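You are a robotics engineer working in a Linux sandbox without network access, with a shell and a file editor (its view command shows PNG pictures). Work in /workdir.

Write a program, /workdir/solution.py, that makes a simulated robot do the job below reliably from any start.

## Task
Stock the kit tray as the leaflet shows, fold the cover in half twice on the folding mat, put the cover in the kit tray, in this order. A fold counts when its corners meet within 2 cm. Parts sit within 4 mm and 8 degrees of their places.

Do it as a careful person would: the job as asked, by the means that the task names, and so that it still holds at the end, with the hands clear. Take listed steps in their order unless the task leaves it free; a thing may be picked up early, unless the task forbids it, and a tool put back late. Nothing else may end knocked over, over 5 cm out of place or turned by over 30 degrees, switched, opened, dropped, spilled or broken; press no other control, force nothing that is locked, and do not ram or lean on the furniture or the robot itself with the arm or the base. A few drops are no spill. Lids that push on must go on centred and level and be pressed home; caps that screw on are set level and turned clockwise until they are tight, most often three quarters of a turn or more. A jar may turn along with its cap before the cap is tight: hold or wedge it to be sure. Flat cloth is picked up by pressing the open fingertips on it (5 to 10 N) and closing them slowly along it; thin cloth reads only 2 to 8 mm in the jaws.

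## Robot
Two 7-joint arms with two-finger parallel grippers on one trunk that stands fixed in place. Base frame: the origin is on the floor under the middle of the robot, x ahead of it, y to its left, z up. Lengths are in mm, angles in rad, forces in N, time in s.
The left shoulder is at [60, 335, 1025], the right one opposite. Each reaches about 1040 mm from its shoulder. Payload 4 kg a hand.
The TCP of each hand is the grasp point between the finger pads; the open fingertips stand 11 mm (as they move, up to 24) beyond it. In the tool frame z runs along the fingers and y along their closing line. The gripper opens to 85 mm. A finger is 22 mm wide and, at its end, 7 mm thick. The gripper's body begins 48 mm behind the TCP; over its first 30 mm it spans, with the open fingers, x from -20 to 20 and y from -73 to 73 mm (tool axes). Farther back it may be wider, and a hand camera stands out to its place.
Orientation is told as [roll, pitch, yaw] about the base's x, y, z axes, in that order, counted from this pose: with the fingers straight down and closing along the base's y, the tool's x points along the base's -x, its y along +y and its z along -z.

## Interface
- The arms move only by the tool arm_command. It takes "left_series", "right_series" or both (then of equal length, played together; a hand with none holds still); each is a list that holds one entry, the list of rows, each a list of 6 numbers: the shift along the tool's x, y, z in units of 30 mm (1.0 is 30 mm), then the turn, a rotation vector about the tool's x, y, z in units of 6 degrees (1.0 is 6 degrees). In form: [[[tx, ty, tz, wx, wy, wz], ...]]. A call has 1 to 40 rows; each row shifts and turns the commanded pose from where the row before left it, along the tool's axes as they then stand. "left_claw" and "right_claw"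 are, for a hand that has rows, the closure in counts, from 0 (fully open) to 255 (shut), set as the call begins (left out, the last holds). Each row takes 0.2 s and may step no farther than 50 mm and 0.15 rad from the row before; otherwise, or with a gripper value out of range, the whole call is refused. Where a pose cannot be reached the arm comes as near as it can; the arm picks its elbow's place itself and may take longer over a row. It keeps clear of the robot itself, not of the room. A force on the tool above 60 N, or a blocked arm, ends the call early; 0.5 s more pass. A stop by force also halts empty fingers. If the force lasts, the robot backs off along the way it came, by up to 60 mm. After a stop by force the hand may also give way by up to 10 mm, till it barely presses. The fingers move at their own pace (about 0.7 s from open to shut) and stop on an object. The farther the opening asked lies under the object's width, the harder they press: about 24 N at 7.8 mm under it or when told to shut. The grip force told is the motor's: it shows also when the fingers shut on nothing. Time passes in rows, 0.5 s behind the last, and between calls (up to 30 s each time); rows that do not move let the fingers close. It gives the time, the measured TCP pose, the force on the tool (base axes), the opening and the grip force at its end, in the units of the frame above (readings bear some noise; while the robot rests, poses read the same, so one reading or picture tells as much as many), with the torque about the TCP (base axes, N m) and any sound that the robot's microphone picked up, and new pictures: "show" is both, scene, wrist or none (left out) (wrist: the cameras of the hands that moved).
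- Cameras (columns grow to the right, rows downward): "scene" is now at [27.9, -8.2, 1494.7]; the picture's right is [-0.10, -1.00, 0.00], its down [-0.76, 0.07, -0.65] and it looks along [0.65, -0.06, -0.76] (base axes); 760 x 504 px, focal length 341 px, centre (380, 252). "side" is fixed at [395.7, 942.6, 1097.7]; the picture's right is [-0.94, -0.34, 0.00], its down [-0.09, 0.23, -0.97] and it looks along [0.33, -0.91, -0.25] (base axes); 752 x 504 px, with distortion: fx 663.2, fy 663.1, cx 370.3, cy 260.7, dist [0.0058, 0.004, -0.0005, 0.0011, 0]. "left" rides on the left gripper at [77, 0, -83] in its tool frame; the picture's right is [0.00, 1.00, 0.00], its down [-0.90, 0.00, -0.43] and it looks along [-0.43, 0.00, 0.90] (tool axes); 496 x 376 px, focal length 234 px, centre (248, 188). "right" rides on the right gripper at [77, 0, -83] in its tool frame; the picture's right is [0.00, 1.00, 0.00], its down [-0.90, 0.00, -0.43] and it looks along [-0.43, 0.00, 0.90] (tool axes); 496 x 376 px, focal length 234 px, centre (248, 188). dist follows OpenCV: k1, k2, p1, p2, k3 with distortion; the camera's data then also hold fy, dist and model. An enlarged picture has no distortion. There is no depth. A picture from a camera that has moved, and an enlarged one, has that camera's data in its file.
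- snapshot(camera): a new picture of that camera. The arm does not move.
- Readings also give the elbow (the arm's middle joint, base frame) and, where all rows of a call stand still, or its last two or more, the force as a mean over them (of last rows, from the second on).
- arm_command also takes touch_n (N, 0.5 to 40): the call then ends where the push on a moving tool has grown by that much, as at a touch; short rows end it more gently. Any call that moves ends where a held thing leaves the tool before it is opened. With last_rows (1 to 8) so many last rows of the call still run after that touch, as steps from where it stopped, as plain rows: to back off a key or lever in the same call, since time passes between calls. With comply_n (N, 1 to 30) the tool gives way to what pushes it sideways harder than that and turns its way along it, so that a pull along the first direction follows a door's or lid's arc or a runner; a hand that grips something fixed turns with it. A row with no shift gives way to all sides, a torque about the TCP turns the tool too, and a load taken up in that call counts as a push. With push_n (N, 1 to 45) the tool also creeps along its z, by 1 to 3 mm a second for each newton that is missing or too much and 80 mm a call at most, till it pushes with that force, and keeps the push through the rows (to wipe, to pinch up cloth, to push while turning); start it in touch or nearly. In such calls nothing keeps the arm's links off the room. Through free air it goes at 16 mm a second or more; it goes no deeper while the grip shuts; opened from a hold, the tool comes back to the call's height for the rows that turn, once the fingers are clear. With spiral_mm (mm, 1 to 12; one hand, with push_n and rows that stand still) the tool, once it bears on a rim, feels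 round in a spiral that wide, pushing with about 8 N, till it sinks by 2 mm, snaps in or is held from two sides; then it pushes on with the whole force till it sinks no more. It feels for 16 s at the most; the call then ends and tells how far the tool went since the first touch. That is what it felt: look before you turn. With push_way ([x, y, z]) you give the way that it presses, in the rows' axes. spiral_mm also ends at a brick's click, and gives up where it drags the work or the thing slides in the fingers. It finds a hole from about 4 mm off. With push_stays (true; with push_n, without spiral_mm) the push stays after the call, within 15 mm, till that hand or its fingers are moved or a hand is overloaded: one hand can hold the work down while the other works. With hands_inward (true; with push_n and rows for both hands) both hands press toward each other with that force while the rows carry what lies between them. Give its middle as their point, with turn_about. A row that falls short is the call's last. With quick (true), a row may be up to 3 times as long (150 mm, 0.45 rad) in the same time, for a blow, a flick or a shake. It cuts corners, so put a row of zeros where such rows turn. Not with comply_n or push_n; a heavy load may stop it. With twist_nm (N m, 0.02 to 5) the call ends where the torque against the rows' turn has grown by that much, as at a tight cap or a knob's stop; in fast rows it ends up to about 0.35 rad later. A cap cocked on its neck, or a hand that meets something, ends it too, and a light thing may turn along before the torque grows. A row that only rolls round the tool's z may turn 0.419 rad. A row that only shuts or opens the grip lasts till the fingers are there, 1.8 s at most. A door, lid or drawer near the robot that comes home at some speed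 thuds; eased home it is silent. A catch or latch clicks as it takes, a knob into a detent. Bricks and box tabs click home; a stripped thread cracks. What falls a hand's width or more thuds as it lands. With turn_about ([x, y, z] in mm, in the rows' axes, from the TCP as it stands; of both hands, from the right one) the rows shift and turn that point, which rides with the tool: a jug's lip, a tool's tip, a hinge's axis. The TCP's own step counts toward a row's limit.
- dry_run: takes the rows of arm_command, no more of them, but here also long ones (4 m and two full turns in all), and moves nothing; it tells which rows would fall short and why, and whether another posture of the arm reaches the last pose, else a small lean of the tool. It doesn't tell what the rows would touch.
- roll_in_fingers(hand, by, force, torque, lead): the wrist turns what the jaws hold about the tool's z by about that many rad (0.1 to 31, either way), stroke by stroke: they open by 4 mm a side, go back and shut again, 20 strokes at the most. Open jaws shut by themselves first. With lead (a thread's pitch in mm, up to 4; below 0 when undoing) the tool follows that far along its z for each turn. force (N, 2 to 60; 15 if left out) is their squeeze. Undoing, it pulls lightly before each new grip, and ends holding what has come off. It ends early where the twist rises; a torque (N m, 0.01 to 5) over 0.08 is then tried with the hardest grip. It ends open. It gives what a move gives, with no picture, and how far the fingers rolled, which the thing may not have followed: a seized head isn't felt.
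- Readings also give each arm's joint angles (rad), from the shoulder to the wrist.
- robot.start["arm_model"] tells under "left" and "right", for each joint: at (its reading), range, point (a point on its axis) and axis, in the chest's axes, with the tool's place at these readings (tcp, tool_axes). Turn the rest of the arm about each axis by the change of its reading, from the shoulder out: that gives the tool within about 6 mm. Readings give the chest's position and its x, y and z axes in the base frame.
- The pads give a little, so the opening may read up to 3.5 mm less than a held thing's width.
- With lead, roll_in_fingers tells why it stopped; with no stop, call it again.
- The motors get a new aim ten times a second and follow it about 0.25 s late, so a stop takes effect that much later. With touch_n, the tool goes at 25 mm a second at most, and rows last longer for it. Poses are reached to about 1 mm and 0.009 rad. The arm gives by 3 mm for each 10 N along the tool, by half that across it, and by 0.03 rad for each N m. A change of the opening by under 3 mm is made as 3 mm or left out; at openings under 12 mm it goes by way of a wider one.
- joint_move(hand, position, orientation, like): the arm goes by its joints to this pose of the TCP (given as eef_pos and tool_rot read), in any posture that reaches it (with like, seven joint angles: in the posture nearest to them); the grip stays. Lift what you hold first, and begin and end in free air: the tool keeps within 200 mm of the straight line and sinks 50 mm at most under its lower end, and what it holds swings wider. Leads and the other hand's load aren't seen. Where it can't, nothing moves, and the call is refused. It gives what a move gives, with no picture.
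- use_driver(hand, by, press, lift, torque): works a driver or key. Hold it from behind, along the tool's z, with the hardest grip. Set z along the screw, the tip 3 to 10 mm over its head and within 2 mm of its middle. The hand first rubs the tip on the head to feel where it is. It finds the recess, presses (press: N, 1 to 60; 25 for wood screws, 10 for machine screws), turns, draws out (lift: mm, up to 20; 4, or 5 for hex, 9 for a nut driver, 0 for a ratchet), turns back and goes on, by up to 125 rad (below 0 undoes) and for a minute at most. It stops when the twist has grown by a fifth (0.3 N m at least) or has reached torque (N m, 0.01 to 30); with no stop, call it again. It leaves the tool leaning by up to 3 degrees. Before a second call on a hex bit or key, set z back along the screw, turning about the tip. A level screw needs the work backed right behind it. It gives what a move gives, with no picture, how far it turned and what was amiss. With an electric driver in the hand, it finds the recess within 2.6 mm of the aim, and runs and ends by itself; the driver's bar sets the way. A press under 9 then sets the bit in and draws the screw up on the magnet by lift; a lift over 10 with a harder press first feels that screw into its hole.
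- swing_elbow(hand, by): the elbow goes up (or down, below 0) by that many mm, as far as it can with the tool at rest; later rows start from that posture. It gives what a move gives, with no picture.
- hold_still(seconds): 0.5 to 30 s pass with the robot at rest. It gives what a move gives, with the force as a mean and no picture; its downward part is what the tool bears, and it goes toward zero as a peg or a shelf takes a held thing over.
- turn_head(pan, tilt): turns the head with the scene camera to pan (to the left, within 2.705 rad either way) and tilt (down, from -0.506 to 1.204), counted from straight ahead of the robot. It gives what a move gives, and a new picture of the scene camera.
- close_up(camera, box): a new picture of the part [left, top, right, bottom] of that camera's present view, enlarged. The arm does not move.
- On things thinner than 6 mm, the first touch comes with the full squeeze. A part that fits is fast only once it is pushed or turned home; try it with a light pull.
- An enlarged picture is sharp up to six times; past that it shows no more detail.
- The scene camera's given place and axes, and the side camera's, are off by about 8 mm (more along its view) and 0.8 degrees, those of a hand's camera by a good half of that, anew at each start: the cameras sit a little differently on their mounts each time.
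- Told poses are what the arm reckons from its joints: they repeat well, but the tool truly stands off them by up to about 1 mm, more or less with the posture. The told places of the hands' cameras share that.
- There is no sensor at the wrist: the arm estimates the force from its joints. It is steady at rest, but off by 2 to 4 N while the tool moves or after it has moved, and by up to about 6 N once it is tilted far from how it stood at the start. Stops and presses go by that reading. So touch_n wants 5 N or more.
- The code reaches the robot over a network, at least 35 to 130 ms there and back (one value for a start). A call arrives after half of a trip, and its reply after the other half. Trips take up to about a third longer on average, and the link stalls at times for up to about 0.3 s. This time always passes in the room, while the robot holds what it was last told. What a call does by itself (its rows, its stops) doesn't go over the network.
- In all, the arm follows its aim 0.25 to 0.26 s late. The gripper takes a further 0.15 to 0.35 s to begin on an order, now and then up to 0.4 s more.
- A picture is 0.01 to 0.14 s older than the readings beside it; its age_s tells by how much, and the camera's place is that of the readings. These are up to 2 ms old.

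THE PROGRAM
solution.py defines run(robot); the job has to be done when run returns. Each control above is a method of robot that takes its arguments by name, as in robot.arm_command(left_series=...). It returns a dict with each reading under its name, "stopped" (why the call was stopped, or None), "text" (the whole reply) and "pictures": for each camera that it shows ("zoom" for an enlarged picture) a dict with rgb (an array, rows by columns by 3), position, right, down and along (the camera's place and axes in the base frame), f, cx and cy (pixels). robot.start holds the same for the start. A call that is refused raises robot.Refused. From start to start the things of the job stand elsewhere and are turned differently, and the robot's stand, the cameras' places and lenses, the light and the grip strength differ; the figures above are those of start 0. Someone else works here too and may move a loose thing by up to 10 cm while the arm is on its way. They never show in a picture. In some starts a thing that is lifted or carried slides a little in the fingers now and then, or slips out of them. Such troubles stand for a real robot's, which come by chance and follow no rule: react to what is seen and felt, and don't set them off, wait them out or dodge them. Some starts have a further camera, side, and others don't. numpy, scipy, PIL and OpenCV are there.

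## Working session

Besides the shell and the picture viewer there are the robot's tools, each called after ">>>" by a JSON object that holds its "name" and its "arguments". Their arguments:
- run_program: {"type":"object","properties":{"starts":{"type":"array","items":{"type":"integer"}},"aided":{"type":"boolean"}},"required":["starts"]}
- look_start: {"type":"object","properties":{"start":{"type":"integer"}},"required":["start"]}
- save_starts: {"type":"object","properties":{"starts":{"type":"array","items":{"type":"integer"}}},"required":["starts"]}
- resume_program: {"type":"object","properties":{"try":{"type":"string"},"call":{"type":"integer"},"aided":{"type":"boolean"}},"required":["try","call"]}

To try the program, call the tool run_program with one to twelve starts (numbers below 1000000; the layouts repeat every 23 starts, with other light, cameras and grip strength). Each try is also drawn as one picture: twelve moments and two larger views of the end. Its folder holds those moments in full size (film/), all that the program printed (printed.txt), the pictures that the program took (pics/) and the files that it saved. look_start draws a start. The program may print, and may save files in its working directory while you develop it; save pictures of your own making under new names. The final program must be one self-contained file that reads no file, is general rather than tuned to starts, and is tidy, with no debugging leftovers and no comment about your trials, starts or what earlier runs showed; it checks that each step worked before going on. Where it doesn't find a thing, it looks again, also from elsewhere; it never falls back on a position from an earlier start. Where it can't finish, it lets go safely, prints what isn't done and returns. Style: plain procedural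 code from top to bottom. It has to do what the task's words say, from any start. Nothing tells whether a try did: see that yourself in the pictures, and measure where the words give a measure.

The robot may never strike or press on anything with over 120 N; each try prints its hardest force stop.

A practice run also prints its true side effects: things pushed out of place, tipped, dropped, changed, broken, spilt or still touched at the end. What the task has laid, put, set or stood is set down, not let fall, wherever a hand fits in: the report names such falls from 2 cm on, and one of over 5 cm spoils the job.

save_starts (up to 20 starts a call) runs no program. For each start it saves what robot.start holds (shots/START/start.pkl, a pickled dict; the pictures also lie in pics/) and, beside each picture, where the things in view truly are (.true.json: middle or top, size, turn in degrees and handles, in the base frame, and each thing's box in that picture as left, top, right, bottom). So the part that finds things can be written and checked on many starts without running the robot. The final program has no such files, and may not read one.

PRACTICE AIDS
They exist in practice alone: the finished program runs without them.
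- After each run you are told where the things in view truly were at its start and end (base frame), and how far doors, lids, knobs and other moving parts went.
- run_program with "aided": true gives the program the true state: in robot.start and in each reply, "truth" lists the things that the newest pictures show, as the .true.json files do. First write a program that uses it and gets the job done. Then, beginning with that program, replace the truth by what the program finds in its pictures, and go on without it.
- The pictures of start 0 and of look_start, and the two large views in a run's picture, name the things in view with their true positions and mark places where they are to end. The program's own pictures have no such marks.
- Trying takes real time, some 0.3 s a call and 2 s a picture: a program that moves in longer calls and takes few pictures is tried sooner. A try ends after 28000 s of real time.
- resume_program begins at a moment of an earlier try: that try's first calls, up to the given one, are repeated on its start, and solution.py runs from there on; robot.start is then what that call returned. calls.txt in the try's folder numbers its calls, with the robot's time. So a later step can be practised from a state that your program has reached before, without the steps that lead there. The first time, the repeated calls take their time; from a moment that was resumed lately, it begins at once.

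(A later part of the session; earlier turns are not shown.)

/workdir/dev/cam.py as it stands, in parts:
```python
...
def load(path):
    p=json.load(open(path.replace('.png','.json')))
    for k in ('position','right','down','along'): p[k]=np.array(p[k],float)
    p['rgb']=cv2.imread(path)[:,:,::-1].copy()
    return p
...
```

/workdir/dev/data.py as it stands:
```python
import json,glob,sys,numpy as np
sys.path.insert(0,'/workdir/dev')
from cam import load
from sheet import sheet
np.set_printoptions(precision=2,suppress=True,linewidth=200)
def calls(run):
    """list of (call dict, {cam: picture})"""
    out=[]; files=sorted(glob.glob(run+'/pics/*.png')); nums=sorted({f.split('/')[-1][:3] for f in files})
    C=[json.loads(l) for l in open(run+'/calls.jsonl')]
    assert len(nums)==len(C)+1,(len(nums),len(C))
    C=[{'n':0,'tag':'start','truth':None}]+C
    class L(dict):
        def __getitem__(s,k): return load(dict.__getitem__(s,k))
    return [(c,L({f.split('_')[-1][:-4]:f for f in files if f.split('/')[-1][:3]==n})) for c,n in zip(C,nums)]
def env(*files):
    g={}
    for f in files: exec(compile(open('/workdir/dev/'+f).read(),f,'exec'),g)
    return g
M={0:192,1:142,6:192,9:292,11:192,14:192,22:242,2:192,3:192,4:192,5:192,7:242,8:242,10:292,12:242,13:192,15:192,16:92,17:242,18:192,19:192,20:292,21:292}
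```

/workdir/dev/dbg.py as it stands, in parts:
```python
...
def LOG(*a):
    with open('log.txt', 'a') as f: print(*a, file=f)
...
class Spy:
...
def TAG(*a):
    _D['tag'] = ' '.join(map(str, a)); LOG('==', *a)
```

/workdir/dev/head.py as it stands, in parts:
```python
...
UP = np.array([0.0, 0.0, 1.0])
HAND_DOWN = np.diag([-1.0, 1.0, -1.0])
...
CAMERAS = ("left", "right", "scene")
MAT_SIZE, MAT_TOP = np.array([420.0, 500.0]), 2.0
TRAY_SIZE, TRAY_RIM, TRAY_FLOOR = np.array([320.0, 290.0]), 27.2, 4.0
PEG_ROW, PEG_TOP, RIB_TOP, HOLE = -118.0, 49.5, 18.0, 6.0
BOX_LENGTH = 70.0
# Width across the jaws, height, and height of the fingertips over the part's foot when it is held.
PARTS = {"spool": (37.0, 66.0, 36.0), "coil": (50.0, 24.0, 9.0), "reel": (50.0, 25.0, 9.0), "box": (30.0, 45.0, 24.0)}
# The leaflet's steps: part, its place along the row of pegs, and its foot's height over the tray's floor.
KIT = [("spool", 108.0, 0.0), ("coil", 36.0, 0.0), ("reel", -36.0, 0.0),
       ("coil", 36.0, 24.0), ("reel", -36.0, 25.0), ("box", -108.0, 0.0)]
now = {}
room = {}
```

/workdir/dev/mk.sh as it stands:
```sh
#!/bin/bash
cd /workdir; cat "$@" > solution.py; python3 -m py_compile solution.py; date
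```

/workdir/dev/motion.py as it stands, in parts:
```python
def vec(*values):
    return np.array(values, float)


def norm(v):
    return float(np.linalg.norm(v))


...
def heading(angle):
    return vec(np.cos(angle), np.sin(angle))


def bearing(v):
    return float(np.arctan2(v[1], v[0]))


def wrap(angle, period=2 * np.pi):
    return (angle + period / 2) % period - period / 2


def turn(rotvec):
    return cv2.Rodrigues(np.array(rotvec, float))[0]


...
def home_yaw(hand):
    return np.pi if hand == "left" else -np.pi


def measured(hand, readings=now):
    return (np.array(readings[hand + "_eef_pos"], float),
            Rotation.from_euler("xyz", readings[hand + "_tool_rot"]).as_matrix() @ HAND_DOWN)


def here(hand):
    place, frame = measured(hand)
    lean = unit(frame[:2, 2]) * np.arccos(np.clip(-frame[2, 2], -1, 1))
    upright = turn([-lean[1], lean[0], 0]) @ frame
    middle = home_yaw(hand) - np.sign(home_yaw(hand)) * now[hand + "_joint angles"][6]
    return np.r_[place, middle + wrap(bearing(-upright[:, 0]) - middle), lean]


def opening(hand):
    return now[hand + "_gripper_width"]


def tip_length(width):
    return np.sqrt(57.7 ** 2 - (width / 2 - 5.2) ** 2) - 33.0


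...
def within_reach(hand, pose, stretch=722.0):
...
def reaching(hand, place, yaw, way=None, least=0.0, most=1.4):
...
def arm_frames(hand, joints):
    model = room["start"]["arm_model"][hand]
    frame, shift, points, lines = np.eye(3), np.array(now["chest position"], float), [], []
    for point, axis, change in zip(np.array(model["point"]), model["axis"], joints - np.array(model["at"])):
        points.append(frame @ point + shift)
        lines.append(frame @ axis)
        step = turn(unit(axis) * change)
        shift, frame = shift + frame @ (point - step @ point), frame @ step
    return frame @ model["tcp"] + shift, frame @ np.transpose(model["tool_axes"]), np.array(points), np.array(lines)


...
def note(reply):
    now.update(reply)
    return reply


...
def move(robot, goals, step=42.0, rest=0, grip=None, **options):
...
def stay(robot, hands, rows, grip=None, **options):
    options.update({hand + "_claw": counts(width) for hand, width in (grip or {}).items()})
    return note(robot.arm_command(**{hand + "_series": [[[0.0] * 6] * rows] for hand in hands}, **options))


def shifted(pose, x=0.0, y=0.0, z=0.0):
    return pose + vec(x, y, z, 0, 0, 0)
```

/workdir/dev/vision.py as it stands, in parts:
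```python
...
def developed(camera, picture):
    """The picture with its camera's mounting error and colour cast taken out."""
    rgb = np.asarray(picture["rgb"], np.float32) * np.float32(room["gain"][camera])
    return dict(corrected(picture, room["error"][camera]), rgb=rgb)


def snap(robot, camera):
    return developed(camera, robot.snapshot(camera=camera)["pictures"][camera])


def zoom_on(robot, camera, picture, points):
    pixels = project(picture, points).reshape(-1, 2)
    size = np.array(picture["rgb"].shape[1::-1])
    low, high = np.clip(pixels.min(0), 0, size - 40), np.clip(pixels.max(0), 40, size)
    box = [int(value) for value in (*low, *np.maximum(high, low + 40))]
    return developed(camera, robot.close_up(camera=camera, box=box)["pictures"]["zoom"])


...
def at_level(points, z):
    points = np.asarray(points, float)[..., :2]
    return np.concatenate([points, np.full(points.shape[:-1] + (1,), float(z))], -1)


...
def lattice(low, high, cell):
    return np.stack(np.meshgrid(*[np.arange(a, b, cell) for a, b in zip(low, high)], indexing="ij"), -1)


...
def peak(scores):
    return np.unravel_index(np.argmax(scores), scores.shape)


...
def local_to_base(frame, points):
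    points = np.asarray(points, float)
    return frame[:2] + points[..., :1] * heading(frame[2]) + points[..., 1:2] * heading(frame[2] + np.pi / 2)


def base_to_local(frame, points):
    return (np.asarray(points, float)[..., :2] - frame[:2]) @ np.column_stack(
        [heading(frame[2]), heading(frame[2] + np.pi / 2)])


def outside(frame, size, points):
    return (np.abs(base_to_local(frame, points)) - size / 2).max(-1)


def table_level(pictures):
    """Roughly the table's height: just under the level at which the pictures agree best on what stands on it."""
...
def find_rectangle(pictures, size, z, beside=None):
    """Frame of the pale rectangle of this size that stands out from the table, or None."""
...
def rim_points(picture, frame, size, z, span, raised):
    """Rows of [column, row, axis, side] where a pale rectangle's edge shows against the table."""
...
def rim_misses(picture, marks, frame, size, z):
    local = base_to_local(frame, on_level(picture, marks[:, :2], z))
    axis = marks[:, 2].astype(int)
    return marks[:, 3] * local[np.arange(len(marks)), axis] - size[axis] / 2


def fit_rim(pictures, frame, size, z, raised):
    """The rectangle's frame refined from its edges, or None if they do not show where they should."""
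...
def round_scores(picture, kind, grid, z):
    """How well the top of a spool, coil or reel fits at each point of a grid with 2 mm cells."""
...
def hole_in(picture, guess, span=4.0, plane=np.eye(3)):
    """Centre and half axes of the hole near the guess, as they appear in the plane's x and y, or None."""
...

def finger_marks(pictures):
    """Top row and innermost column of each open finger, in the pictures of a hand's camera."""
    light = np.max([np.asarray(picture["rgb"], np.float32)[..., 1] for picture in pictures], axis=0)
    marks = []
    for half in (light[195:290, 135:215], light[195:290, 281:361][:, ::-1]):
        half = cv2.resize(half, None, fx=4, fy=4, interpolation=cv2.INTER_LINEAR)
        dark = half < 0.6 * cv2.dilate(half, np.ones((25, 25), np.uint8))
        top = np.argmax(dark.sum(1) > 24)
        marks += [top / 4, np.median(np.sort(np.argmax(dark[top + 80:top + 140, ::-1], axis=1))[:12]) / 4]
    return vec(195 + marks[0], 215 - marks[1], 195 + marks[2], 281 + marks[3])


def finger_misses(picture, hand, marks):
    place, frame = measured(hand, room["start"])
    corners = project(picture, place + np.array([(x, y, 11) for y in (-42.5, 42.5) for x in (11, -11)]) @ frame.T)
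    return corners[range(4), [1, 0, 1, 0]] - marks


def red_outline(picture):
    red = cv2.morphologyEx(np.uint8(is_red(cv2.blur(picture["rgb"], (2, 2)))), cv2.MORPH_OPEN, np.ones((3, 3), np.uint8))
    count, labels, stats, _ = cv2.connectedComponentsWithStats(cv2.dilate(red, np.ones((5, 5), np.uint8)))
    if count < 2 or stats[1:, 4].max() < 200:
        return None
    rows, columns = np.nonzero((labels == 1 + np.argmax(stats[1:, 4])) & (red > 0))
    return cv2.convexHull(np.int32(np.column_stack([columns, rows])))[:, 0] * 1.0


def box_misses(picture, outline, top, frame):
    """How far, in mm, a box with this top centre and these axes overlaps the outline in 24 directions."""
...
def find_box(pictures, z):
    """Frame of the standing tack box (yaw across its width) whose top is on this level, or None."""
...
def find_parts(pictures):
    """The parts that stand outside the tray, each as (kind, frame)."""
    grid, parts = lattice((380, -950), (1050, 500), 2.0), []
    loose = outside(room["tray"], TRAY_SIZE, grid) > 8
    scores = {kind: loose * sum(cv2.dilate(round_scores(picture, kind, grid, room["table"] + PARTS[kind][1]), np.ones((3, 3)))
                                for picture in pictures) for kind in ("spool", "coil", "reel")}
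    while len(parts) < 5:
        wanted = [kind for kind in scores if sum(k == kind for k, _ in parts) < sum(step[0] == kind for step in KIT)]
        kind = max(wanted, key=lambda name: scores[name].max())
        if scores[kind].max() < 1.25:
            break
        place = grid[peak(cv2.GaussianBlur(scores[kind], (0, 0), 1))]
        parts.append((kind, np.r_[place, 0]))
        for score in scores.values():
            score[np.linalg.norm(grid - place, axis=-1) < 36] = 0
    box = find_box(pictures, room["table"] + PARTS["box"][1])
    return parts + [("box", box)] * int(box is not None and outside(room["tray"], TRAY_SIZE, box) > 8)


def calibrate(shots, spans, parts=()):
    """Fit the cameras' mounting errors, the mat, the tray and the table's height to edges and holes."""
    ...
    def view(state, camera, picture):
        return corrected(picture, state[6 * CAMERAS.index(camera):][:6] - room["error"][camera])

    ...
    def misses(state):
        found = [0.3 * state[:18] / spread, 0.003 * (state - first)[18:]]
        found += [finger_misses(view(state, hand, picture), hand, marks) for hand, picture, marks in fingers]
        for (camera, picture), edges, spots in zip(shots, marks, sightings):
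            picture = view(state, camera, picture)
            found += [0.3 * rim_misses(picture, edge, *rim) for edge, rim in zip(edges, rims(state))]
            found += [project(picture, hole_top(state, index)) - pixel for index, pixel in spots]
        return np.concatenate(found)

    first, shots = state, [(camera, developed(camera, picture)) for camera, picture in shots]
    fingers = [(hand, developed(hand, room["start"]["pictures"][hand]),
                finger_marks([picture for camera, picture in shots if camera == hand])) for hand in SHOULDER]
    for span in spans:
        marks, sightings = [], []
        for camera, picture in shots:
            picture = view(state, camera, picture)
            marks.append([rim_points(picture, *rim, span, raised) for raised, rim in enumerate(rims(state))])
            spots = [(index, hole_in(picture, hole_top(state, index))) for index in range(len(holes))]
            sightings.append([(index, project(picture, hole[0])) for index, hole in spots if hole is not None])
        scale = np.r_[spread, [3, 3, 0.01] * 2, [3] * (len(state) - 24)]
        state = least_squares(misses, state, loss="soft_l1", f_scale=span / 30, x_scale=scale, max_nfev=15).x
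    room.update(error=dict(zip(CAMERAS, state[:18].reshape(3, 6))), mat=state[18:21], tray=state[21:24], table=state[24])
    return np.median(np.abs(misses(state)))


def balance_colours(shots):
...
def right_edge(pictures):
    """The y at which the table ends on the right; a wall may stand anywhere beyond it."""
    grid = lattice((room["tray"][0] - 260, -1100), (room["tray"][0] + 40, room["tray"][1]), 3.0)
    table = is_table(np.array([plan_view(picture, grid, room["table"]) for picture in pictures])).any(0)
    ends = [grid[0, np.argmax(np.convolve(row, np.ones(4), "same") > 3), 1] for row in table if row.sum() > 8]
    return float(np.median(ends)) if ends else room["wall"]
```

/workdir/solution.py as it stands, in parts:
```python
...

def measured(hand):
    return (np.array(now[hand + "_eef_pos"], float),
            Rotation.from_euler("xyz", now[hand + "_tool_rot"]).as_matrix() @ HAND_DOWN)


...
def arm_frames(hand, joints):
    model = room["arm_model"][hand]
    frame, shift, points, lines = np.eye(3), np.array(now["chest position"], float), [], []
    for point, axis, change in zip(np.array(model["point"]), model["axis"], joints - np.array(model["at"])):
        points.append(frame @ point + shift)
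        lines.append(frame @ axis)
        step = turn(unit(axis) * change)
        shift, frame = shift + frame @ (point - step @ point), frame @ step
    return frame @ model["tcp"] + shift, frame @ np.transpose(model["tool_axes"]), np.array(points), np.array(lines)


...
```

```bash
cd /workdir; python3 - <<'E'
s=open('/workdir/dev/vision.py').read()
a=s.index('def finger_marks('); b=s.index('def red_outline'); s=s[:a]+s[b:]
s=s.replace('''        found += [finger_misses(view(state, hand, picture), hand, marks) for hand, picture, marks in fingers]
''','')
a=s.index('    fingers = ['); b=s.index('    for span in spans'); s=s[:a]+s[b:]
s=s.replace("for index, hole in spots if hole is not None])","for index, hole in spots\n                              if hole is not None and abs(hole[1] - HOLE) + abs(hole[2] - HOLE) < 1.5])")
s=s.replace('''    loose = outside(room["tray"], TRAY_SIZE, grid) > 8
''','''    loose = (outside(room["tray"], TRAY_SIZE, grid) > 8) & (grid[..., 0] < room["tray"][0] + 130)
''')
open('/workdir/dev/vision.py','w').write(s)
s=open('/workdir/dev/motion.py').read()
s=s.replace('''def measured(hand, readings=now):
    return (np.array(readings[hand + "_eef_pos"], float),
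            Rotation.from_euler("xyz", readings[hand + "_tool_rot"]).as_matrix() @ HAND_DOWN)''','''def measured(hand):
    return (np.array(now[hand + "_eef_pos"], float),
            Rotation.from_euler("xyz", now[hand + "_tool_rot"]).as_matrix() @ HAND_DOWN)''').replace('room["start"]["arm_model"]','room["arm_model"]')
open('/workdir/dev/motion.py','w').write(s)
s=open('/workdir/dev/head.py').read()
s=s.replace('BOX_LENGTH = 70.0\n','''BOX_LENGTH = 70.0
# The tray's walls, ribs and pegs in its own frame: centre x and y, half sizes, height over the table.
TRAY_BLOCKS = np.array([(x, 0, 2, 145, TRAY_RIM) for x in (-158, -78, 158)] + [(0, y, 160, 2, TRAY_RIM) for y in (-143, 143)]
                       + [(PEG_ROW, y, 38, 1.5, 18) for y in (-126, -90)] + [(PEG_ROW, y, 4, 4, PEG_TOP) for y in (108, 36, -36)])
''').replace("PEG_ROW, PEG_TOP, RIB_TOP, HOLE = -118.0, 49.5, 18.0, 6.0","PEG_ROW, PEG_TOP, HOLE = -118.0, 49.5, 6.0")
open('/workdir/dev/head.py','w').write(s)
E
cat > dev/survey.py <<'E'


def over_tray(x, y, z, yaw, lean=0.0):
    """A pose of the right hand given in the tray's frame, leaning towards its camera's side."""
    yaw += room["tray"][2]
    return np.r_[local_to_base(room["tray"], (x, y)), room["table"] + z, yaw, -lean * heading(yaw)]


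def parked(hand):
    return vec(430, 600 if hand == "left" else -300, room["table"] + 260, home_yaw(hand), 0, 0)


def face_head(robot, place):
    pan = bearing(place[:2] - vec(30, 0))
    return note(robot.turn_head(pan=pan, tilt=0.83))["pictures"]["scene"]


def find_mat_and_tray(shots):
    pictures = [developed(camera, picture) for camera, picture in shots]
    table = table_level(pictures)
    mat = find_rectangle(pictures, MAT_SIZE, table)
    tray = None if mat is None else find_rectangle(pictures, TRAY_SIZE, table + 15, mat)
    if tray is not None:
        room.update(mat=mat, tray=tray, table=table)
    return tray is not None


def survey(robot):
    """Look at the table from several sides, calibrate the cameras on it and list the loose parts."""
    shots = [(camera, robot.start["pictures"][camera]) for camera in CAMERAS]
    sides = [0, 500, -500]
    while not find_mat_and_tray(shots):
        if not sides:
            raise RuntimeError("the folding mat and the kit tray were not found")
        shots.append(("scene", face_head(robot, vec(720, sides.pop(0)))))
    room["wall"] = room["tray"][1] - 300
    room["scene"] = face_head(robot, room["mat"][:2] - vec(0, 120))
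    mat, table, shots = room["mat"], room["table"], []
    lefts = [reaching("left", vec(mat[0] + x, mat[1] + y, table + z), yaw, least=lean) for x, y, z, yaw, lean in
             ((-70, 150, 280, 1.6, 0), (-130, 120, 290, 3.1, 0.35), (-150, 200, 170, 3.1, 0.2), (-70, 0, 280, 4.6, 0))]
    rights = [over_tray(*pose) for pose in ((-200, 110, 300, -1.57), (-265, -150, 300, -3.14, 0.3), (-200, 0, 170, -3.14, 0.25),
                                            (-200, -50, 290, -4.6), (-265, 150, 300, -3.14, 0.3))]
    for left, right in zip(lefts + [None], rights):
        move(robot, {"left": parked("left") if left is None else left, "right": right}, rest=2, grip={"left": 85, "right": 85})
        shots += [(hand, robot.snapshot(camera=hand)["pictures"][hand]) for hand in ("right", "left")[:1 + (left is not None)]]
    shots.append(("scene", robot.snapshot(camera="scene")["pictures"]["scene"]))
    find_mat_and_tray(shots)
    balance_colours(shots)
    calibrate(shots, (36, 24, 14))
    views = [developed(camera, picture) for camera, picture in shots if camera == "right"]
    if calibrate(shots, (9, 9), find_parts(views)) > 0.6:
        raise RuntimeError("the cameras could not be calibrated on the mat and the tray")
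    views = [developed(camera, picture) for camera, picture in shots if camera == "right"]
    room.update(wall=right_edge(views), parts=find_parts(views))


def look_again(robot, height=300):
    """Find the tray and the loose parts anew, from four places above them."""
    views = []
    for x, y in ((-275, -150), (-275, 0), (-275, 170), (-130, 0)):
        pose = over_tray(x, y, height, -np.pi, 0.3)
        pose[1] = max(pose[1], room["wall"] + 150)
        move(robot, {"right": pose}, rest=2, grip={"right": 85})
        views.append(snap(robot, "right"))
    level = room["table"] + TRAY_RIM
    for tray in (room["tray"], find_rectangle(views, TRAY_SIZE, level, room["mat"])):
        tray = None if tray is None else fit_rim(views, tray, TRAY_SIZE, level, True)
        if tray is not None:
            room["tray"] = tray
            break
    room["parts"] = find_parts(views)
    return views
E
cat > dev/stock.py <<'E'


def hand_points(pose, width):
    """Points on the outside of the fingers, the wrist and the hand camera."""
    tip, half = tip_length(width), width / 2
    knuckle = np.clip(half + 35, 64, 73)
    points = [(x, half + y, z) for z in np.arange(tip, tip - 38, -6) for x in (-11, 0, 11) for y in (0, 4, 7.5)]
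    points += [(x, half + 13.5, z) for z in np.arange(tip - 6, tip - 38, -6) for x in (-8, 0, 8)]
    points += [(a * x, y, z) for z in (tip - 39, -35, -48, -78) for a in (-1, 0, 1)
               for x, y in ((20, half + 2), (20, half + 18), (14, min(knuckle, half + 34 - z - 25)))]
    points += [(x, -y, z) for x, y, z in points]
    points += [(*radius * heading(angle), z) for z, radius in ((-80, 38), (-115, 40), (-150, 47), (-200, 47), (-310, 52))
               for angle in np.arange(0, 6.2, 0.4)]
    points += [(x, y, z) for x in (60, 80, 98) for y in (-16, 0, 16) for z in (-60, -105)]
    return pose[:3] + np.array(points) @ axes(pose).T


def gap_to(points, kind, frame, foot=0.0):
    width, height, _ = PARTS[kind]
    if kind == "box":
        beside = outside(frame, vec(width, BOX_LENGTH), points)
    else:
        beside = np.linalg.norm(points[:, :2] - frame[:2], axis=1) - width / 2
    return np.maximum(beside, points[:, 2] - room["table"] - foot - height).min()


def clearance(pose, width, others):
    """The least gap between the hand and the wall, the table, the tray, its kit and the other parts."""
    points = hand_points(pose, width)
    beside = (np.abs(base_to_local(room["tray"], points)[:, None] - TRAY_BLOCKS[:, :2]) - TRAY_BLOCKS[:, 2:4]).max(-1)
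    gaps = [np.maximum(beside, points[:, 2:] - room["table"] - TRAY_BLOCKS[:, 4]).min(),
            points[:, 1].min() - room["wall"], points[:, 2].min() - room["table"] + 3]
    gaps += [gap_to(points, kind, place_in_tray(y), TRAY_FLOOR + foot) for kind, y, foot in room["stocked"]]
    return min(gaps + [gap_to(points, *part) for part in others])


def place_in_tray(y):
    return np.r_[local_to_base(room["tray"], (PEG_ROW, y)), room["tray"][2] + np.pi / 2]


def grasp_pose(kind, place, foot, yaw, lean, width):
    """The pose whose fingertips hold a part that stands on this level."""
    height = PARTS[kind][2] + tip_length(width) * np.cos(lean) + 5 * abs(lean)
    return np.r_[place[:2], foot + height, yaw, -lean * heading(yaw)]


def plan_grasp(kind, frame, others, near):
    """Yaw, lean, width across the jaws and opening of the best grasp: clear, upright and near the given yaw."""
    if kind == "box":
        ways = [(wrap(frame[2], np.pi / 2) - quarter * np.pi / 2) for quarter in range(5)]
        ways = [(yaw, BOX_LENGTH if abs(np.cos(yaw - frame[2])) > 0.5 else PARTS[kind][0]) for yaw in ways]
    else:
        ways = [(yaw, PARTS[kind][0]) for yaw in -np.pi / 12 * np.arange(2, 21)]
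    best = (np.inf, None)
    for lean in (0, 0.1, -0.1, 0.2, -0.2, 0.3, 0.45, 0.6):
        for (yaw, width), spare in ((way, spare) for way in ways if -5.4 < way[0] < -0.1 for spare in (18, 10)):
            cost = 25 * abs(lean) + abs(yaw - near) - 0.2 * spare + 12 * (width == BOX_LENGTH)
            pose, jaws = grasp_pose(kind, frame, room["table"], yaw, lean, width), min(width + spare, 85)
            if cost < best[0] and within_reach("right", shifted(pose, z=70)):
                cost += 2 * max(7 - clearance(pose, jaws, others), 0)
                best = min(best, (cost, (yaw, lean, width, jaws)), key=lambda entry: entry[0])
    return best[1]


def placing_yaw(kind, y, foot, lean):
    width, floor = PARTS[kind][0], room["table"] + TRAY_FLOOR + foot
    yaws = room["tray"][2] - (vec(np.pi) if kind == "box" else np.arange(0.6, 5.3, 0.05))
    return max(yaws, key=lambda yaw: min(clearance(grasp_pose(kind, place_in_tray(y), floor, yaw, lean, width), width + 7,
                                                   room["parts"]), 5) - 0.4 * abs(yaw + 2.3))


def check_tray(robot, yaw):
    """Measure the tray with the hand turned as it will be when placing, so that the camera's error cancels."""
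    pose = over_tray(*(vec(-50, 0) + 50 * heading(yaw)), 160, yaw, 0.3)
    if not move(robot, {"right": pose}, rest=2, grip={"right": 85}):
        return False
    tray = fit_rim([snap(robot, "right")], room["tray"], TRAY_SIZE, room["table"] + TRAY_RIM, True)
    LOG('tray', room["tray"], tray)
    if tray is not None:
        room["tray"] = tray
    return tray is not None


def spot_part(picture, kind, frame, radius):
    """The part's frame if the picture shows it within this distance of where it is expected."""
    level = room["table"] + PARTS[kind][1]
    if kind == "box":
        found = find_box([picture], level)
    else:
        grid = lattice(frame[:2] - 50, frame[:2] + 50, 2.0)
        scores = round_scores(picture, kind, grid, level) * (np.linalg.norm(grid - frame[:2], axis=-1) < radius)
        hole = hole_in(picture, at_level(grid[peak(scores)], level)) if scores.max() > 0.25 else None
        found = None if hole is None else np.r_[hole[0][:2], 0]
    return found if found is not None and norm(found[:2] - frame[:2]) < radius else None


def rise(robot, height):
    """Go straight up, and only then back from the wall and from the limit of the arm's reach."""
    pose = here("right")
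    top = shifted(pose, z=max(room["table"] + height - pose[2], 0))
    top = shifted(top, x=0 if within_reach("right", top) else -25, y=max(0, room["wall"] + 100 - pose[1]))
    return move(robot, {"right": [shifted(pose, z=min(70, top[2] - pose[2])), top]})


def approach(robot, pose, jaws):
    """Bring the open hand to 70 mm over a grasp; it turns only where it is well clear of the wall."""
    high = shifted(pose, y=max(0, room["wall"] + 150 - pose[1]), z=110)
    return move(robot, {"right": [shifted(high, x=0 if within_reach("right", high) else -25), shifted(pose, z=70)]},
                rest=2, grip={"right": jaws})


def close_on(robot, pose, width, jaws):
    move(robot, {"right": pose}, step=10, touch_n=8)
    if now["stopped"]:
        return False
    stay(robot, ["right"], 4, grip={"right": 0})
    if abs(opening("right") - width) < 6:
        return True
    stay(robot, ["right"], 3, grip={"right": jaws})
    return False


def pick_part(robot, part, yaw, lean, width, jaws):
    """Grip a part that stands on the table, looking twice on the way down in case it has been moved."""
    kind, frame = part
    top = room["table"] + PARTS[kind][1]
    if not approach(robot, grasp_pose(kind, frame, room["table"], yaw, lean, width), jaws):
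        return False
    for radius in (10, 5):
        found = spot_part(snap(robot, "right"), kind, frame, radius)
        LOG('spot', found)
        if found is None:
            return False
        yaw += wrap(found[2] - frame[2], np.pi)
        frame, pose = found, grasp_pose(kind, found, room["table"], yaw, lean, width)
        if radius == 10:
            move(robot, {"right": shifted(pose, z=top + 10 + tip_length(jaws) - pose[2])}, rest=2)
    if not close_on(robot, pose, width, jaws):
        return False
    room["parts"] = [other for other in room["parts"] if other is not part]
    place, tool = measured("right")
    room["held"] = dict(kind=kind, width=width, lean=lean, top=tool.T @ (at_level(frame, top) - place), hole=None,
                        axes=tool.T @ turn(UP * (here("right")[3] + np.pi / 2 * (width != BOX_LENGTH))))
    check_hold(robot)
    return True


def check_hold(robot):
    """Measure where the held part's top is in the tool's axes; False if the part is gone or askew."""
    held = room["held"]
    if abs(opening("right") - held["width"]) > 6:
        return False
    place, tool = measured("right")
    top, lie, picture = place + tool @ held["top"], tool @ held["axes"], snap(robot, "right")
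    if held["kind"] == "box":
        outline = red_outline(picture)
        if outline is None:
            return False
        fit = least_squares(lambda s: box_misses(picture, outline, top + tool @ s[:3], turn(tool[:, 1] * s[3]) @ lie),
                            np.zeros(4), loss="soft_l1", x_scale=[1, 1, 1, 0.03])
        LOG('hold box', held["top"], fit.x, np.percentile(np.abs(fit.fun), 80))
        held["top"] = held["top"] + fit.x[:3]
        return abs(fit.x[3]) < 0.12
    picture = zoom_on(robot, "right", picture, top + lattice((-22, -22), (23, 23), 44) @ lie[:, :2].T)
    hole = hole_in(picture, top, 12, lie)
    if hole is None:
        LOG('hold none')
        return False
    held["hole"] = held["hole"] or hole[1:]
    scale, squeeze = held["hole"][0] / hole[1], hole[2] / hole[1] * held["hole"][0] / held["hole"][1]
    LOG('hold', held["top"], 'level', tool.T @ (hole[0] - place), 'scale %.3f squeeze %.3f' % (scale, squeeze), np.array(hole[1:]))
    if norm(hole[0] - top) > 1 or abs(scale - 1) > 0.02:
        top = picture["position"] + (hole[0] - picture["position"]) * scale
    else:
        top = hole[0]
    held["top"] = tool.T @ (top - place)
    return abs(squeeze - 1) < 0.1


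def holding_at(place, foot, yaw):
    """The pose that puts the held part's foot on this level over the place."""
    held = room["held"]
    pose = np.r_[place[:2], foot + PARTS[held["kind"]][1], yaw, -held["lean"] * heading(yaw)]
    pose[:3] -= axes(pose) @ held["top"]
    return pose


def carry_to(robot, place, yaw):
    """Carry the held part over the place, no higher than it takes to clear what stands on the way."""
    start, turned = here("right"), here("right")[3]
    way = np.linspace(start[:2], place[:2], 20)
    things = [(frame, PARTS[kind][1]) for kind, frame in room["parts"]]
    things += [(place_in_tray(y), TRAY_FLOOR + foot + PARTS[kind][1]) for kind, y, foot in room["stocked"]]
    tops = [top for frame, top in things if np.linalg.norm(way - frame[:2], axis=1).min() < 80]
    foot = room["table"] + max(tops + [PEG_TOP]) + 9
    origin = start[:3] + axes(start) @ room["held"]["top"]
    route = [holding_at(origin, foot, turned), holding_at(place, foot, yaw)]
    if start[1] < room["wall"] + 130:
        route.insert(1, holding_at(vec(origin[0], room["wall"] + 130), foot, turned))
    return move(robot, {"right": route}, step=28, rest=1)


def let_go(robot):
    stay(robot, ["right"], 3, grip={"right": min(opening("right") + 6.5, 85)})
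    room["held"] = None
    rise(robot, 140)


def set_down(robot):
    """Stand the held part on a free spot beside the tray."""
    def merit(spot, yaw):
        pose = holding_at(spot, room["table"], yaw)
        space = min([norm(spot - frame[:2]) for _, frame in room["parts"]] + [110])
        return (space / 5 + min(clearance(pose, room["held"]["width"] + 8, room["parts"]), 12) * 2 - abs(yaw - here("right")[3])
                - norm(spot - here("right")[:2]) / 60 - 100 * (not within_reach("right", shifted(pose, z=70))))

    spots = local_to_base(room["tray"], [(-225, y) for y in range(-160, 240, 30)] + [(x, 215) for x in (-160, -120)])
    spot, yaw = max(((spot, yaw) for spot in spots for yaw in -np.pi / 4 * np.arange(1, 7)), key=lambda option: merit(*option))
    if carry_to(robot, spot, yaw) and move(robot, {"right": holding_at(spot, room["table"] + 25, yaw)}):
        move(robot, {"right": holding_at(spot, room["table"] - 8, yaw)}, step=4, touch_n=6)
    let_go(robot)


def seat_part(robot, y, foot, yaw):
    """Carry the held part to its place in the tray and slide it home. True if it got there."""
    place, floor = place_in_tray(y), room["table"] + TRAY_FLOOR + foot
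    entry = room["table"] + (TRAY_RIM if room["held"]["kind"] == "box" else PEG_TOP)
    if not (carry_to(robot, place, yaw) and check_hold(robot)):
        return False
    picture, level = snap(robot, "right"), room["table"] + TRAY_RIM
    marks = rim_points(picture, room["tray"], TRAY_SIZE, level, 12, True)
    LOG('rim', len(marks), np.median(rim_misses(picture, marks, room["tray"], TRAY_SIZE, level)) if len(marks) else None)
    seat = holding_at(place, floor, yaw)
    if not move(robot, {"right": holding_at(place, entry + 4, yaw)}, step=20, rest=1):
        return False
    move(robot, {"right": shifted(seat, z=-6)}, step=5, touch_n=7)
    if here("right")[2] > seat[2] + 5:
        stay(robot, ["right"], 3, push_n=10, spiral_mm=5, push_way=(axes(seat).T @ -UP).tolist())
    LOG('seated', here("right") - seat)
    return here("right")[2] < seat[2] + 5


def stock_part(robot, kind, y, foot):
    near = placing_yaw(kind, y, foot, 0)
    plans = [(part, plan_grasp(*part, [other for other in room["parts"] if other is not part], near))
             for part in room["parts"] if part[0] == kind]
    plans = sorted(((part, plan) for part, plan in plans if plan is not None), key=lambda entry: abs(entry[1][1]))
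    if not plans:
        return False
    part, plan = plans[0]
    LOG('plan', part, np.array(plan))
    if not (check_tray(robot, placing_yaw(kind, y, foot, plan[1])) and pick_part(robot, part, *plan)):
        return False
    return plan[2] != BOX_LENGTH and seat_part(robot, y, foot, placing_yaw(kind, y, foot, plan[1]))


def stock_tray(robot):
    for kind, y, foot in KIT:
        for attempt in range(4):
            TAG(kind, y, foot, attempt)
            if stock_part(robot, kind, y, foot):
                let_go(robot)
                room["stocked"].append((kind, y, foot))
                break
            stay(robot, ["right"], 2)
            if room["held"] and opening("right") > 15:
                set_down(robot)
            room["held"] = None
            rise(robot, 150)
            look_again(robot, 300 - 50 * (attempt % 2))
        else:
            raise RuntimeError("the %s could not be put into the tray" % kind)


def begin(robot):
    note(robot.start)
    room.update(arm_model=robot.start["arm_model"], wall=-560.0, stocked=[], held=None,
                error={camera: np.zeros(6) for camera in CAMERAS}, gain={camera: np.ones(3) for camera in CAMERAS})
E
cat > dev/exp4.py <<'E'


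def run(robot):
    robot = Spy(robot); begin(robot)
    try:
        survey(robot)
        LOG('ROOM', {k: v for k, v in room.items() if k not in ('arm_model', 'scene')})
        stock_tray(robot)
    except RuntimeError as e:
        print('not done', e)
        for k in range(2): snap(robot, 'scene')
E
cat > dev/t_plan.py <<'E'
from data import *
import time
g=env('head.py','motion.py','vision.py','survey.py','stock.py'); globals().update({k:v for k,v in g.items() if not k.startswith('__')})
for s in range(23):
    T={}
    for f in glob.glob(f'shots/{s}/pics/*.true.json'):
        t=json.load(open(f)); t=t if isinstance(t,list) else t.get('things',t)
        for a in t:
            k=a['name'].split()[-1]
            if k in PARTS: T[tuple(a['centre'])]=(k,np.r_[a['centre'][:2],np.radians(a['yaw'])*(k=='box')])
    m=M[s]; room.update(table=740.,tray=vec(778,m-540,0),wall=m-860.,parts=list(T.values()),stocked=[]); o=[]; t0=time.time()
    for kind,y,foot in KIT:
        near=placing_yaw(kind,y,foot,0)
        plans=[(p,plan_grasp(*p,[q for q in room['parts'] if q is not p],near)) for p in room['parts'] if p[0]==kind]
        part,(yaw,lean,w,j)=min(plans,key=lambda e:abs(e[1][1]))
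        room['parts']=[q for q in room['parts'] if q is not part]
        py=placing_yaw(kind,y,foot,lean)
        o.append('%.1f/%.1f/%d c%.0f>%.1f c%.0f'%(yaw,lean,j,min(99,clearance(grasp_pose(kind,part[1],740,yaw,lean,w),j,room['parts'])),py,clearance(grasp_pose(kind,place_in_tray(y),744+foot,py,lean,PARTS[kind][0]),PARTS[kind][0]+7,room['parts'])))
        room['stocked'].append((kind,y,foot))
    print(s,*o,'%.1f'%(time.time()-t0),sep=' | ')
E
python3 dev/t_plan.py; dev/mk.sh dev/head.py dev/motion.py dev/dbg.py dev/vision.py dev/survey.py dev/stock.py dev/exp4.py
```

```text
0 | -2.4/0.0/55 c36>-2.3 c12 | -2.4/0.0/68 c16>-2.5 c5 | -2.4/0.0/68 c16>-2.5 c5 | -2.4/0.0/68 c16>-2.3 c10 | -2.4/0.0/68 c16>-2.3 c10 | -2.9/0.0/48 c5>-3.1 c7 | 0.7
1 | -2.4/0.0/55 c18>-2.3 c12 | -2.4/0.0/68 c16>-2.5 c5 | -2.4/0.0/68 c16>-2.5 c5 | -2.4/0.0/68 c12>-2.3 c10 | -2.4/0.0/68 c16>-2.3 c10 | -2.5/0.0/48 c29>-3.1 c7 | 0.7
2 | -2.4/0.0/55 c28>-2.3 c12 | -2.4/0.0/68 c16>-2.5 c5 | -2.4/0.0/68 c16>-2.5 c5 | -2.4/0.0/68 c16>-2.3 c10 | -2.4/0.0/68 c16>-2.3 c10 | -4.2/0.0/48 c17>-3.1 c7 | 0.7
3 | -2.4/0.0/55 c36>-2.3 c12 | -2.4/0.0/68 c16>-2.5 c5 | -2.4/0.0/68 c16>-2.5 c5 | -2.4/0.0/68 c11>-2.3 c10 | -2.4/0.0/68 c16>-2.3 c10 | -1.4/-0.1/85 c22>-3.1 c7 | 0.8
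4 | -2.4/0.0/55 c18>-2.3 c12 | -2.4/0.0/68 c16>-2.5 c5 | -2.4/0.0/68 c16>-2.5 c5 | -2.4/0.0/68 c16>-2.3 c10 | -2.4/0.0/68 c16>-2.3 c10 | -1.4/0.0/48 c14>-3.1 c7 | 0.7
5 | -2.4/0.0/55 c19>-2.3 c12 | -2.4/0.0/68 c16>-2.5 c5 | -2.4/0.0/68 c10>-2.5 c5 | -2.4/0.0/68 c16>-2.3 c10 | -2.4/0.0/68 c16>-2.3 c10 | -2.1/0.0/48 c29>-3.1 c7 | 0.7
6 | -2.4/0.0/55 c14>-2.3 c12 | -2.4/0.0/68 c16>-2.5 c5 | -2.4/0.0/68 c15>-2.5 c5 | -2.4/0.0/68 c14>-2.3 c10 | -2.4/0.0/68 c16>-2.3 c10 | -1.7/-0.1/85 c15>-3.1 c7 | 0.7
7 | -2.4/0.0/55 c28>-2.3 c12 | -2.4/0.0/68 c16>-2.5 c5 | -2.4/0.0/68 c16>-2.5 c5 | -1.8/-0.1/68 c16>-2.3 c10 | -2.4/0.1/68 c16>-2.3 c10 | -3.0/0.0/48 c29>-3.1 c7 | 0.8
8 | -2.4/0.0/55 c18>-2.3 c12 | -2.4/0.0/68 c16>-2.5 c5 | -2.4/0.0/68 c16>-2.5 c5 | -2.4/0.0/68 c9>-2.3 c10 | -2.4/0.0/68 c16>-2.3 c10 | -2.6/0.0/48 c29>-3.1 c7 | 0.7
9 | -2.1/-0.1/55 c10>-2.3 c12 | -2.4/0.0/68 c16>-2.5 c5 | -2.4/0.0/68 c16>-2.5 c5 | -2.4/0.0/68 c16>-2.3 c10 | -2.6/0.0/68 c14>-2.3 c10 | -2.8/0.0/48 c11>-3.1 c7 | 0.8
10 | -2.4/0.0/55 c28>-2.3 c12 | -2.4/0.0/68 c12>-2.5 c5 | -2.4/0.0/68 c16>-2.5 c5 | -2.4/0.0/68 c16>-2.3 c10 | -2.4/0.0/68 c16>-2.3 c10 | -2.8/0.0/48 c12>-3.1 c7 | 0.7
11 | -2.4/0.0/55 c20>-2.3 c12 | -2.4/0.0/68 c16>-2.5 c5 | -2.4/0.0/68 c16>-2.5 c5 | -2.4/0.0/68 c15>-2.3 c10 | -2.4/0.0/68 c16>-2.3 c10 | -1.7/0.0/48 c29>-3.1 c7 | 0.7
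12 | -2.4/0.0/55 c42>-2.3 c12 | -2.4/0.0/68 c16>-2.5 c5 | -2.4/0.0/68 c16>-2.5 c5 | -2.4/0.0/68 c12>-2.3 c10 | -2.4/0.0/68 c16>-2.3 c10 | -2.8/0.0/48 c29>-3.1 c7 | 0.7
13 | -2.4/0.0/55 c25>-2.3 c12 | -2.4/0.0/68 c16>-2.5 c5 | -2.4/0.0/68 c8>-2.5 c5 | -2.4/0.0/68 c16>-2.3 c10 | -2.4/0.0/68 c16>-2.3 c10 | -1.5/0.0/48 c12>-3.1 c7 | 0.7
14 | -2.4/0.0/55 c18>-2.3 c12 | -2.4/0.0/68 c16>-2.5 c5 | -2.4/0.0/68 c16>-2.5 c5 | -2.4/0.0/68 c16>-2.3 c10 | -2.4/0.0/68 c16>-2.3 c10 | -2.3/0.0/48 c24>-3.1 c7 | 0.7
15 | -2.4/0.0/55 c36>-2.3 c12 | -2.4/0.0/68 c16>-2.5 c5 | -2.4/0.0/68 c15>-2.5 c5 | -2.4/0.0/68 c16>-2.3 c10 | -2.4/0.0/68 c16>-2.3 c10 | -3.5/0.1/48 c11>-3.1 c7 | 0.7
16 | -2.4/0.0/55 c18>-2.3 c12 | -2.4/0.0/68 c16>-2.5 c5 | -2.4/0.0/68 c16>-2.5 c5 | -2.4/0.0/68 c14>-2.3 c10 | -2.4/0.0/68 c16>-2.3 c10 | -2.9/0.0/48 c25>-3.1 c7 | 0.7
17 | -2.4/0.0/55 c21>-2.3 c12 | -2.4/0.0/68 c16>-2.5 c5 | -2.4/0.0/68 c16>-2.5 c5 | -2.4/0.0/68 c16>-2.3 c10 | -2.4/0.0/68 c16>-2.3 c10 | -3.9/0.0/48 c29>-3.1 c7 | 0.7
18 | -2.1/-0.1/55 c10>-2.3 c12 | -2.6/0.0/68 c15>-2.5 c5 | -2.4/0.0/68 c16>-2.5 c5 | -2.4/0.0/68 c16>-2.3 c10 | -2.4/0.0/68 c16>-2.3 c10 | -1.5/0.0/48 c29>-3.1 c7 | 0.8
19 | -2.4/0.0/55 c31>-2.3 c12 | -2.4/0.0/68 c16>-2.5 c5 | -2.4/0.0/68 c16>-2.5 c5 | -2.4/0.0/68 c16>-2.3 c10 | -2.4/0.0/68 c12>-2.3 c10 | -1.8/0.0/85 c11>-3.1 c7 | 0.8
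20 | -2.4/0.0/55 c27>-2.3 c12 | -2.4/0.0/68 c16>-2.5 c5 | -2.4/0.0/68 c16>-2.5 c5 | -2.4/0.0/68 c13>-2.3 c10 | -2.4/0.0/68 c16>-2.3 c10 | -1.7/0.0/48 c15>-3.1 c7 | 0.7
21 | -1.8/-0.2/55 c7>-2.3 c12 | -2.4/0.0/68 c16>-2.5 c5 | -2.4/0.0/68 c14>-2.5 c5 | -2.4/0.0/68 c16>-2.3 c10 | -2.4/0.0/68 c16>-2.3 c10 | -1.6/0.0/48 c29>-3.1 c7 | 0.8
22 | -2.4/0.0/55 c18>-2.3 c12 | -2.4/0.0/68 c16>-2.5 c5 | -2.4/0.0/68 c16>-2.5 c5 | -2.4/0.0/68 c15>-2.3 c10 | -2.4/0.0/68 c16>-2.3 c10 | -4.5/0.0/48 c14>-3.1 c7 | 0.7
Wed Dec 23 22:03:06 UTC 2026
```

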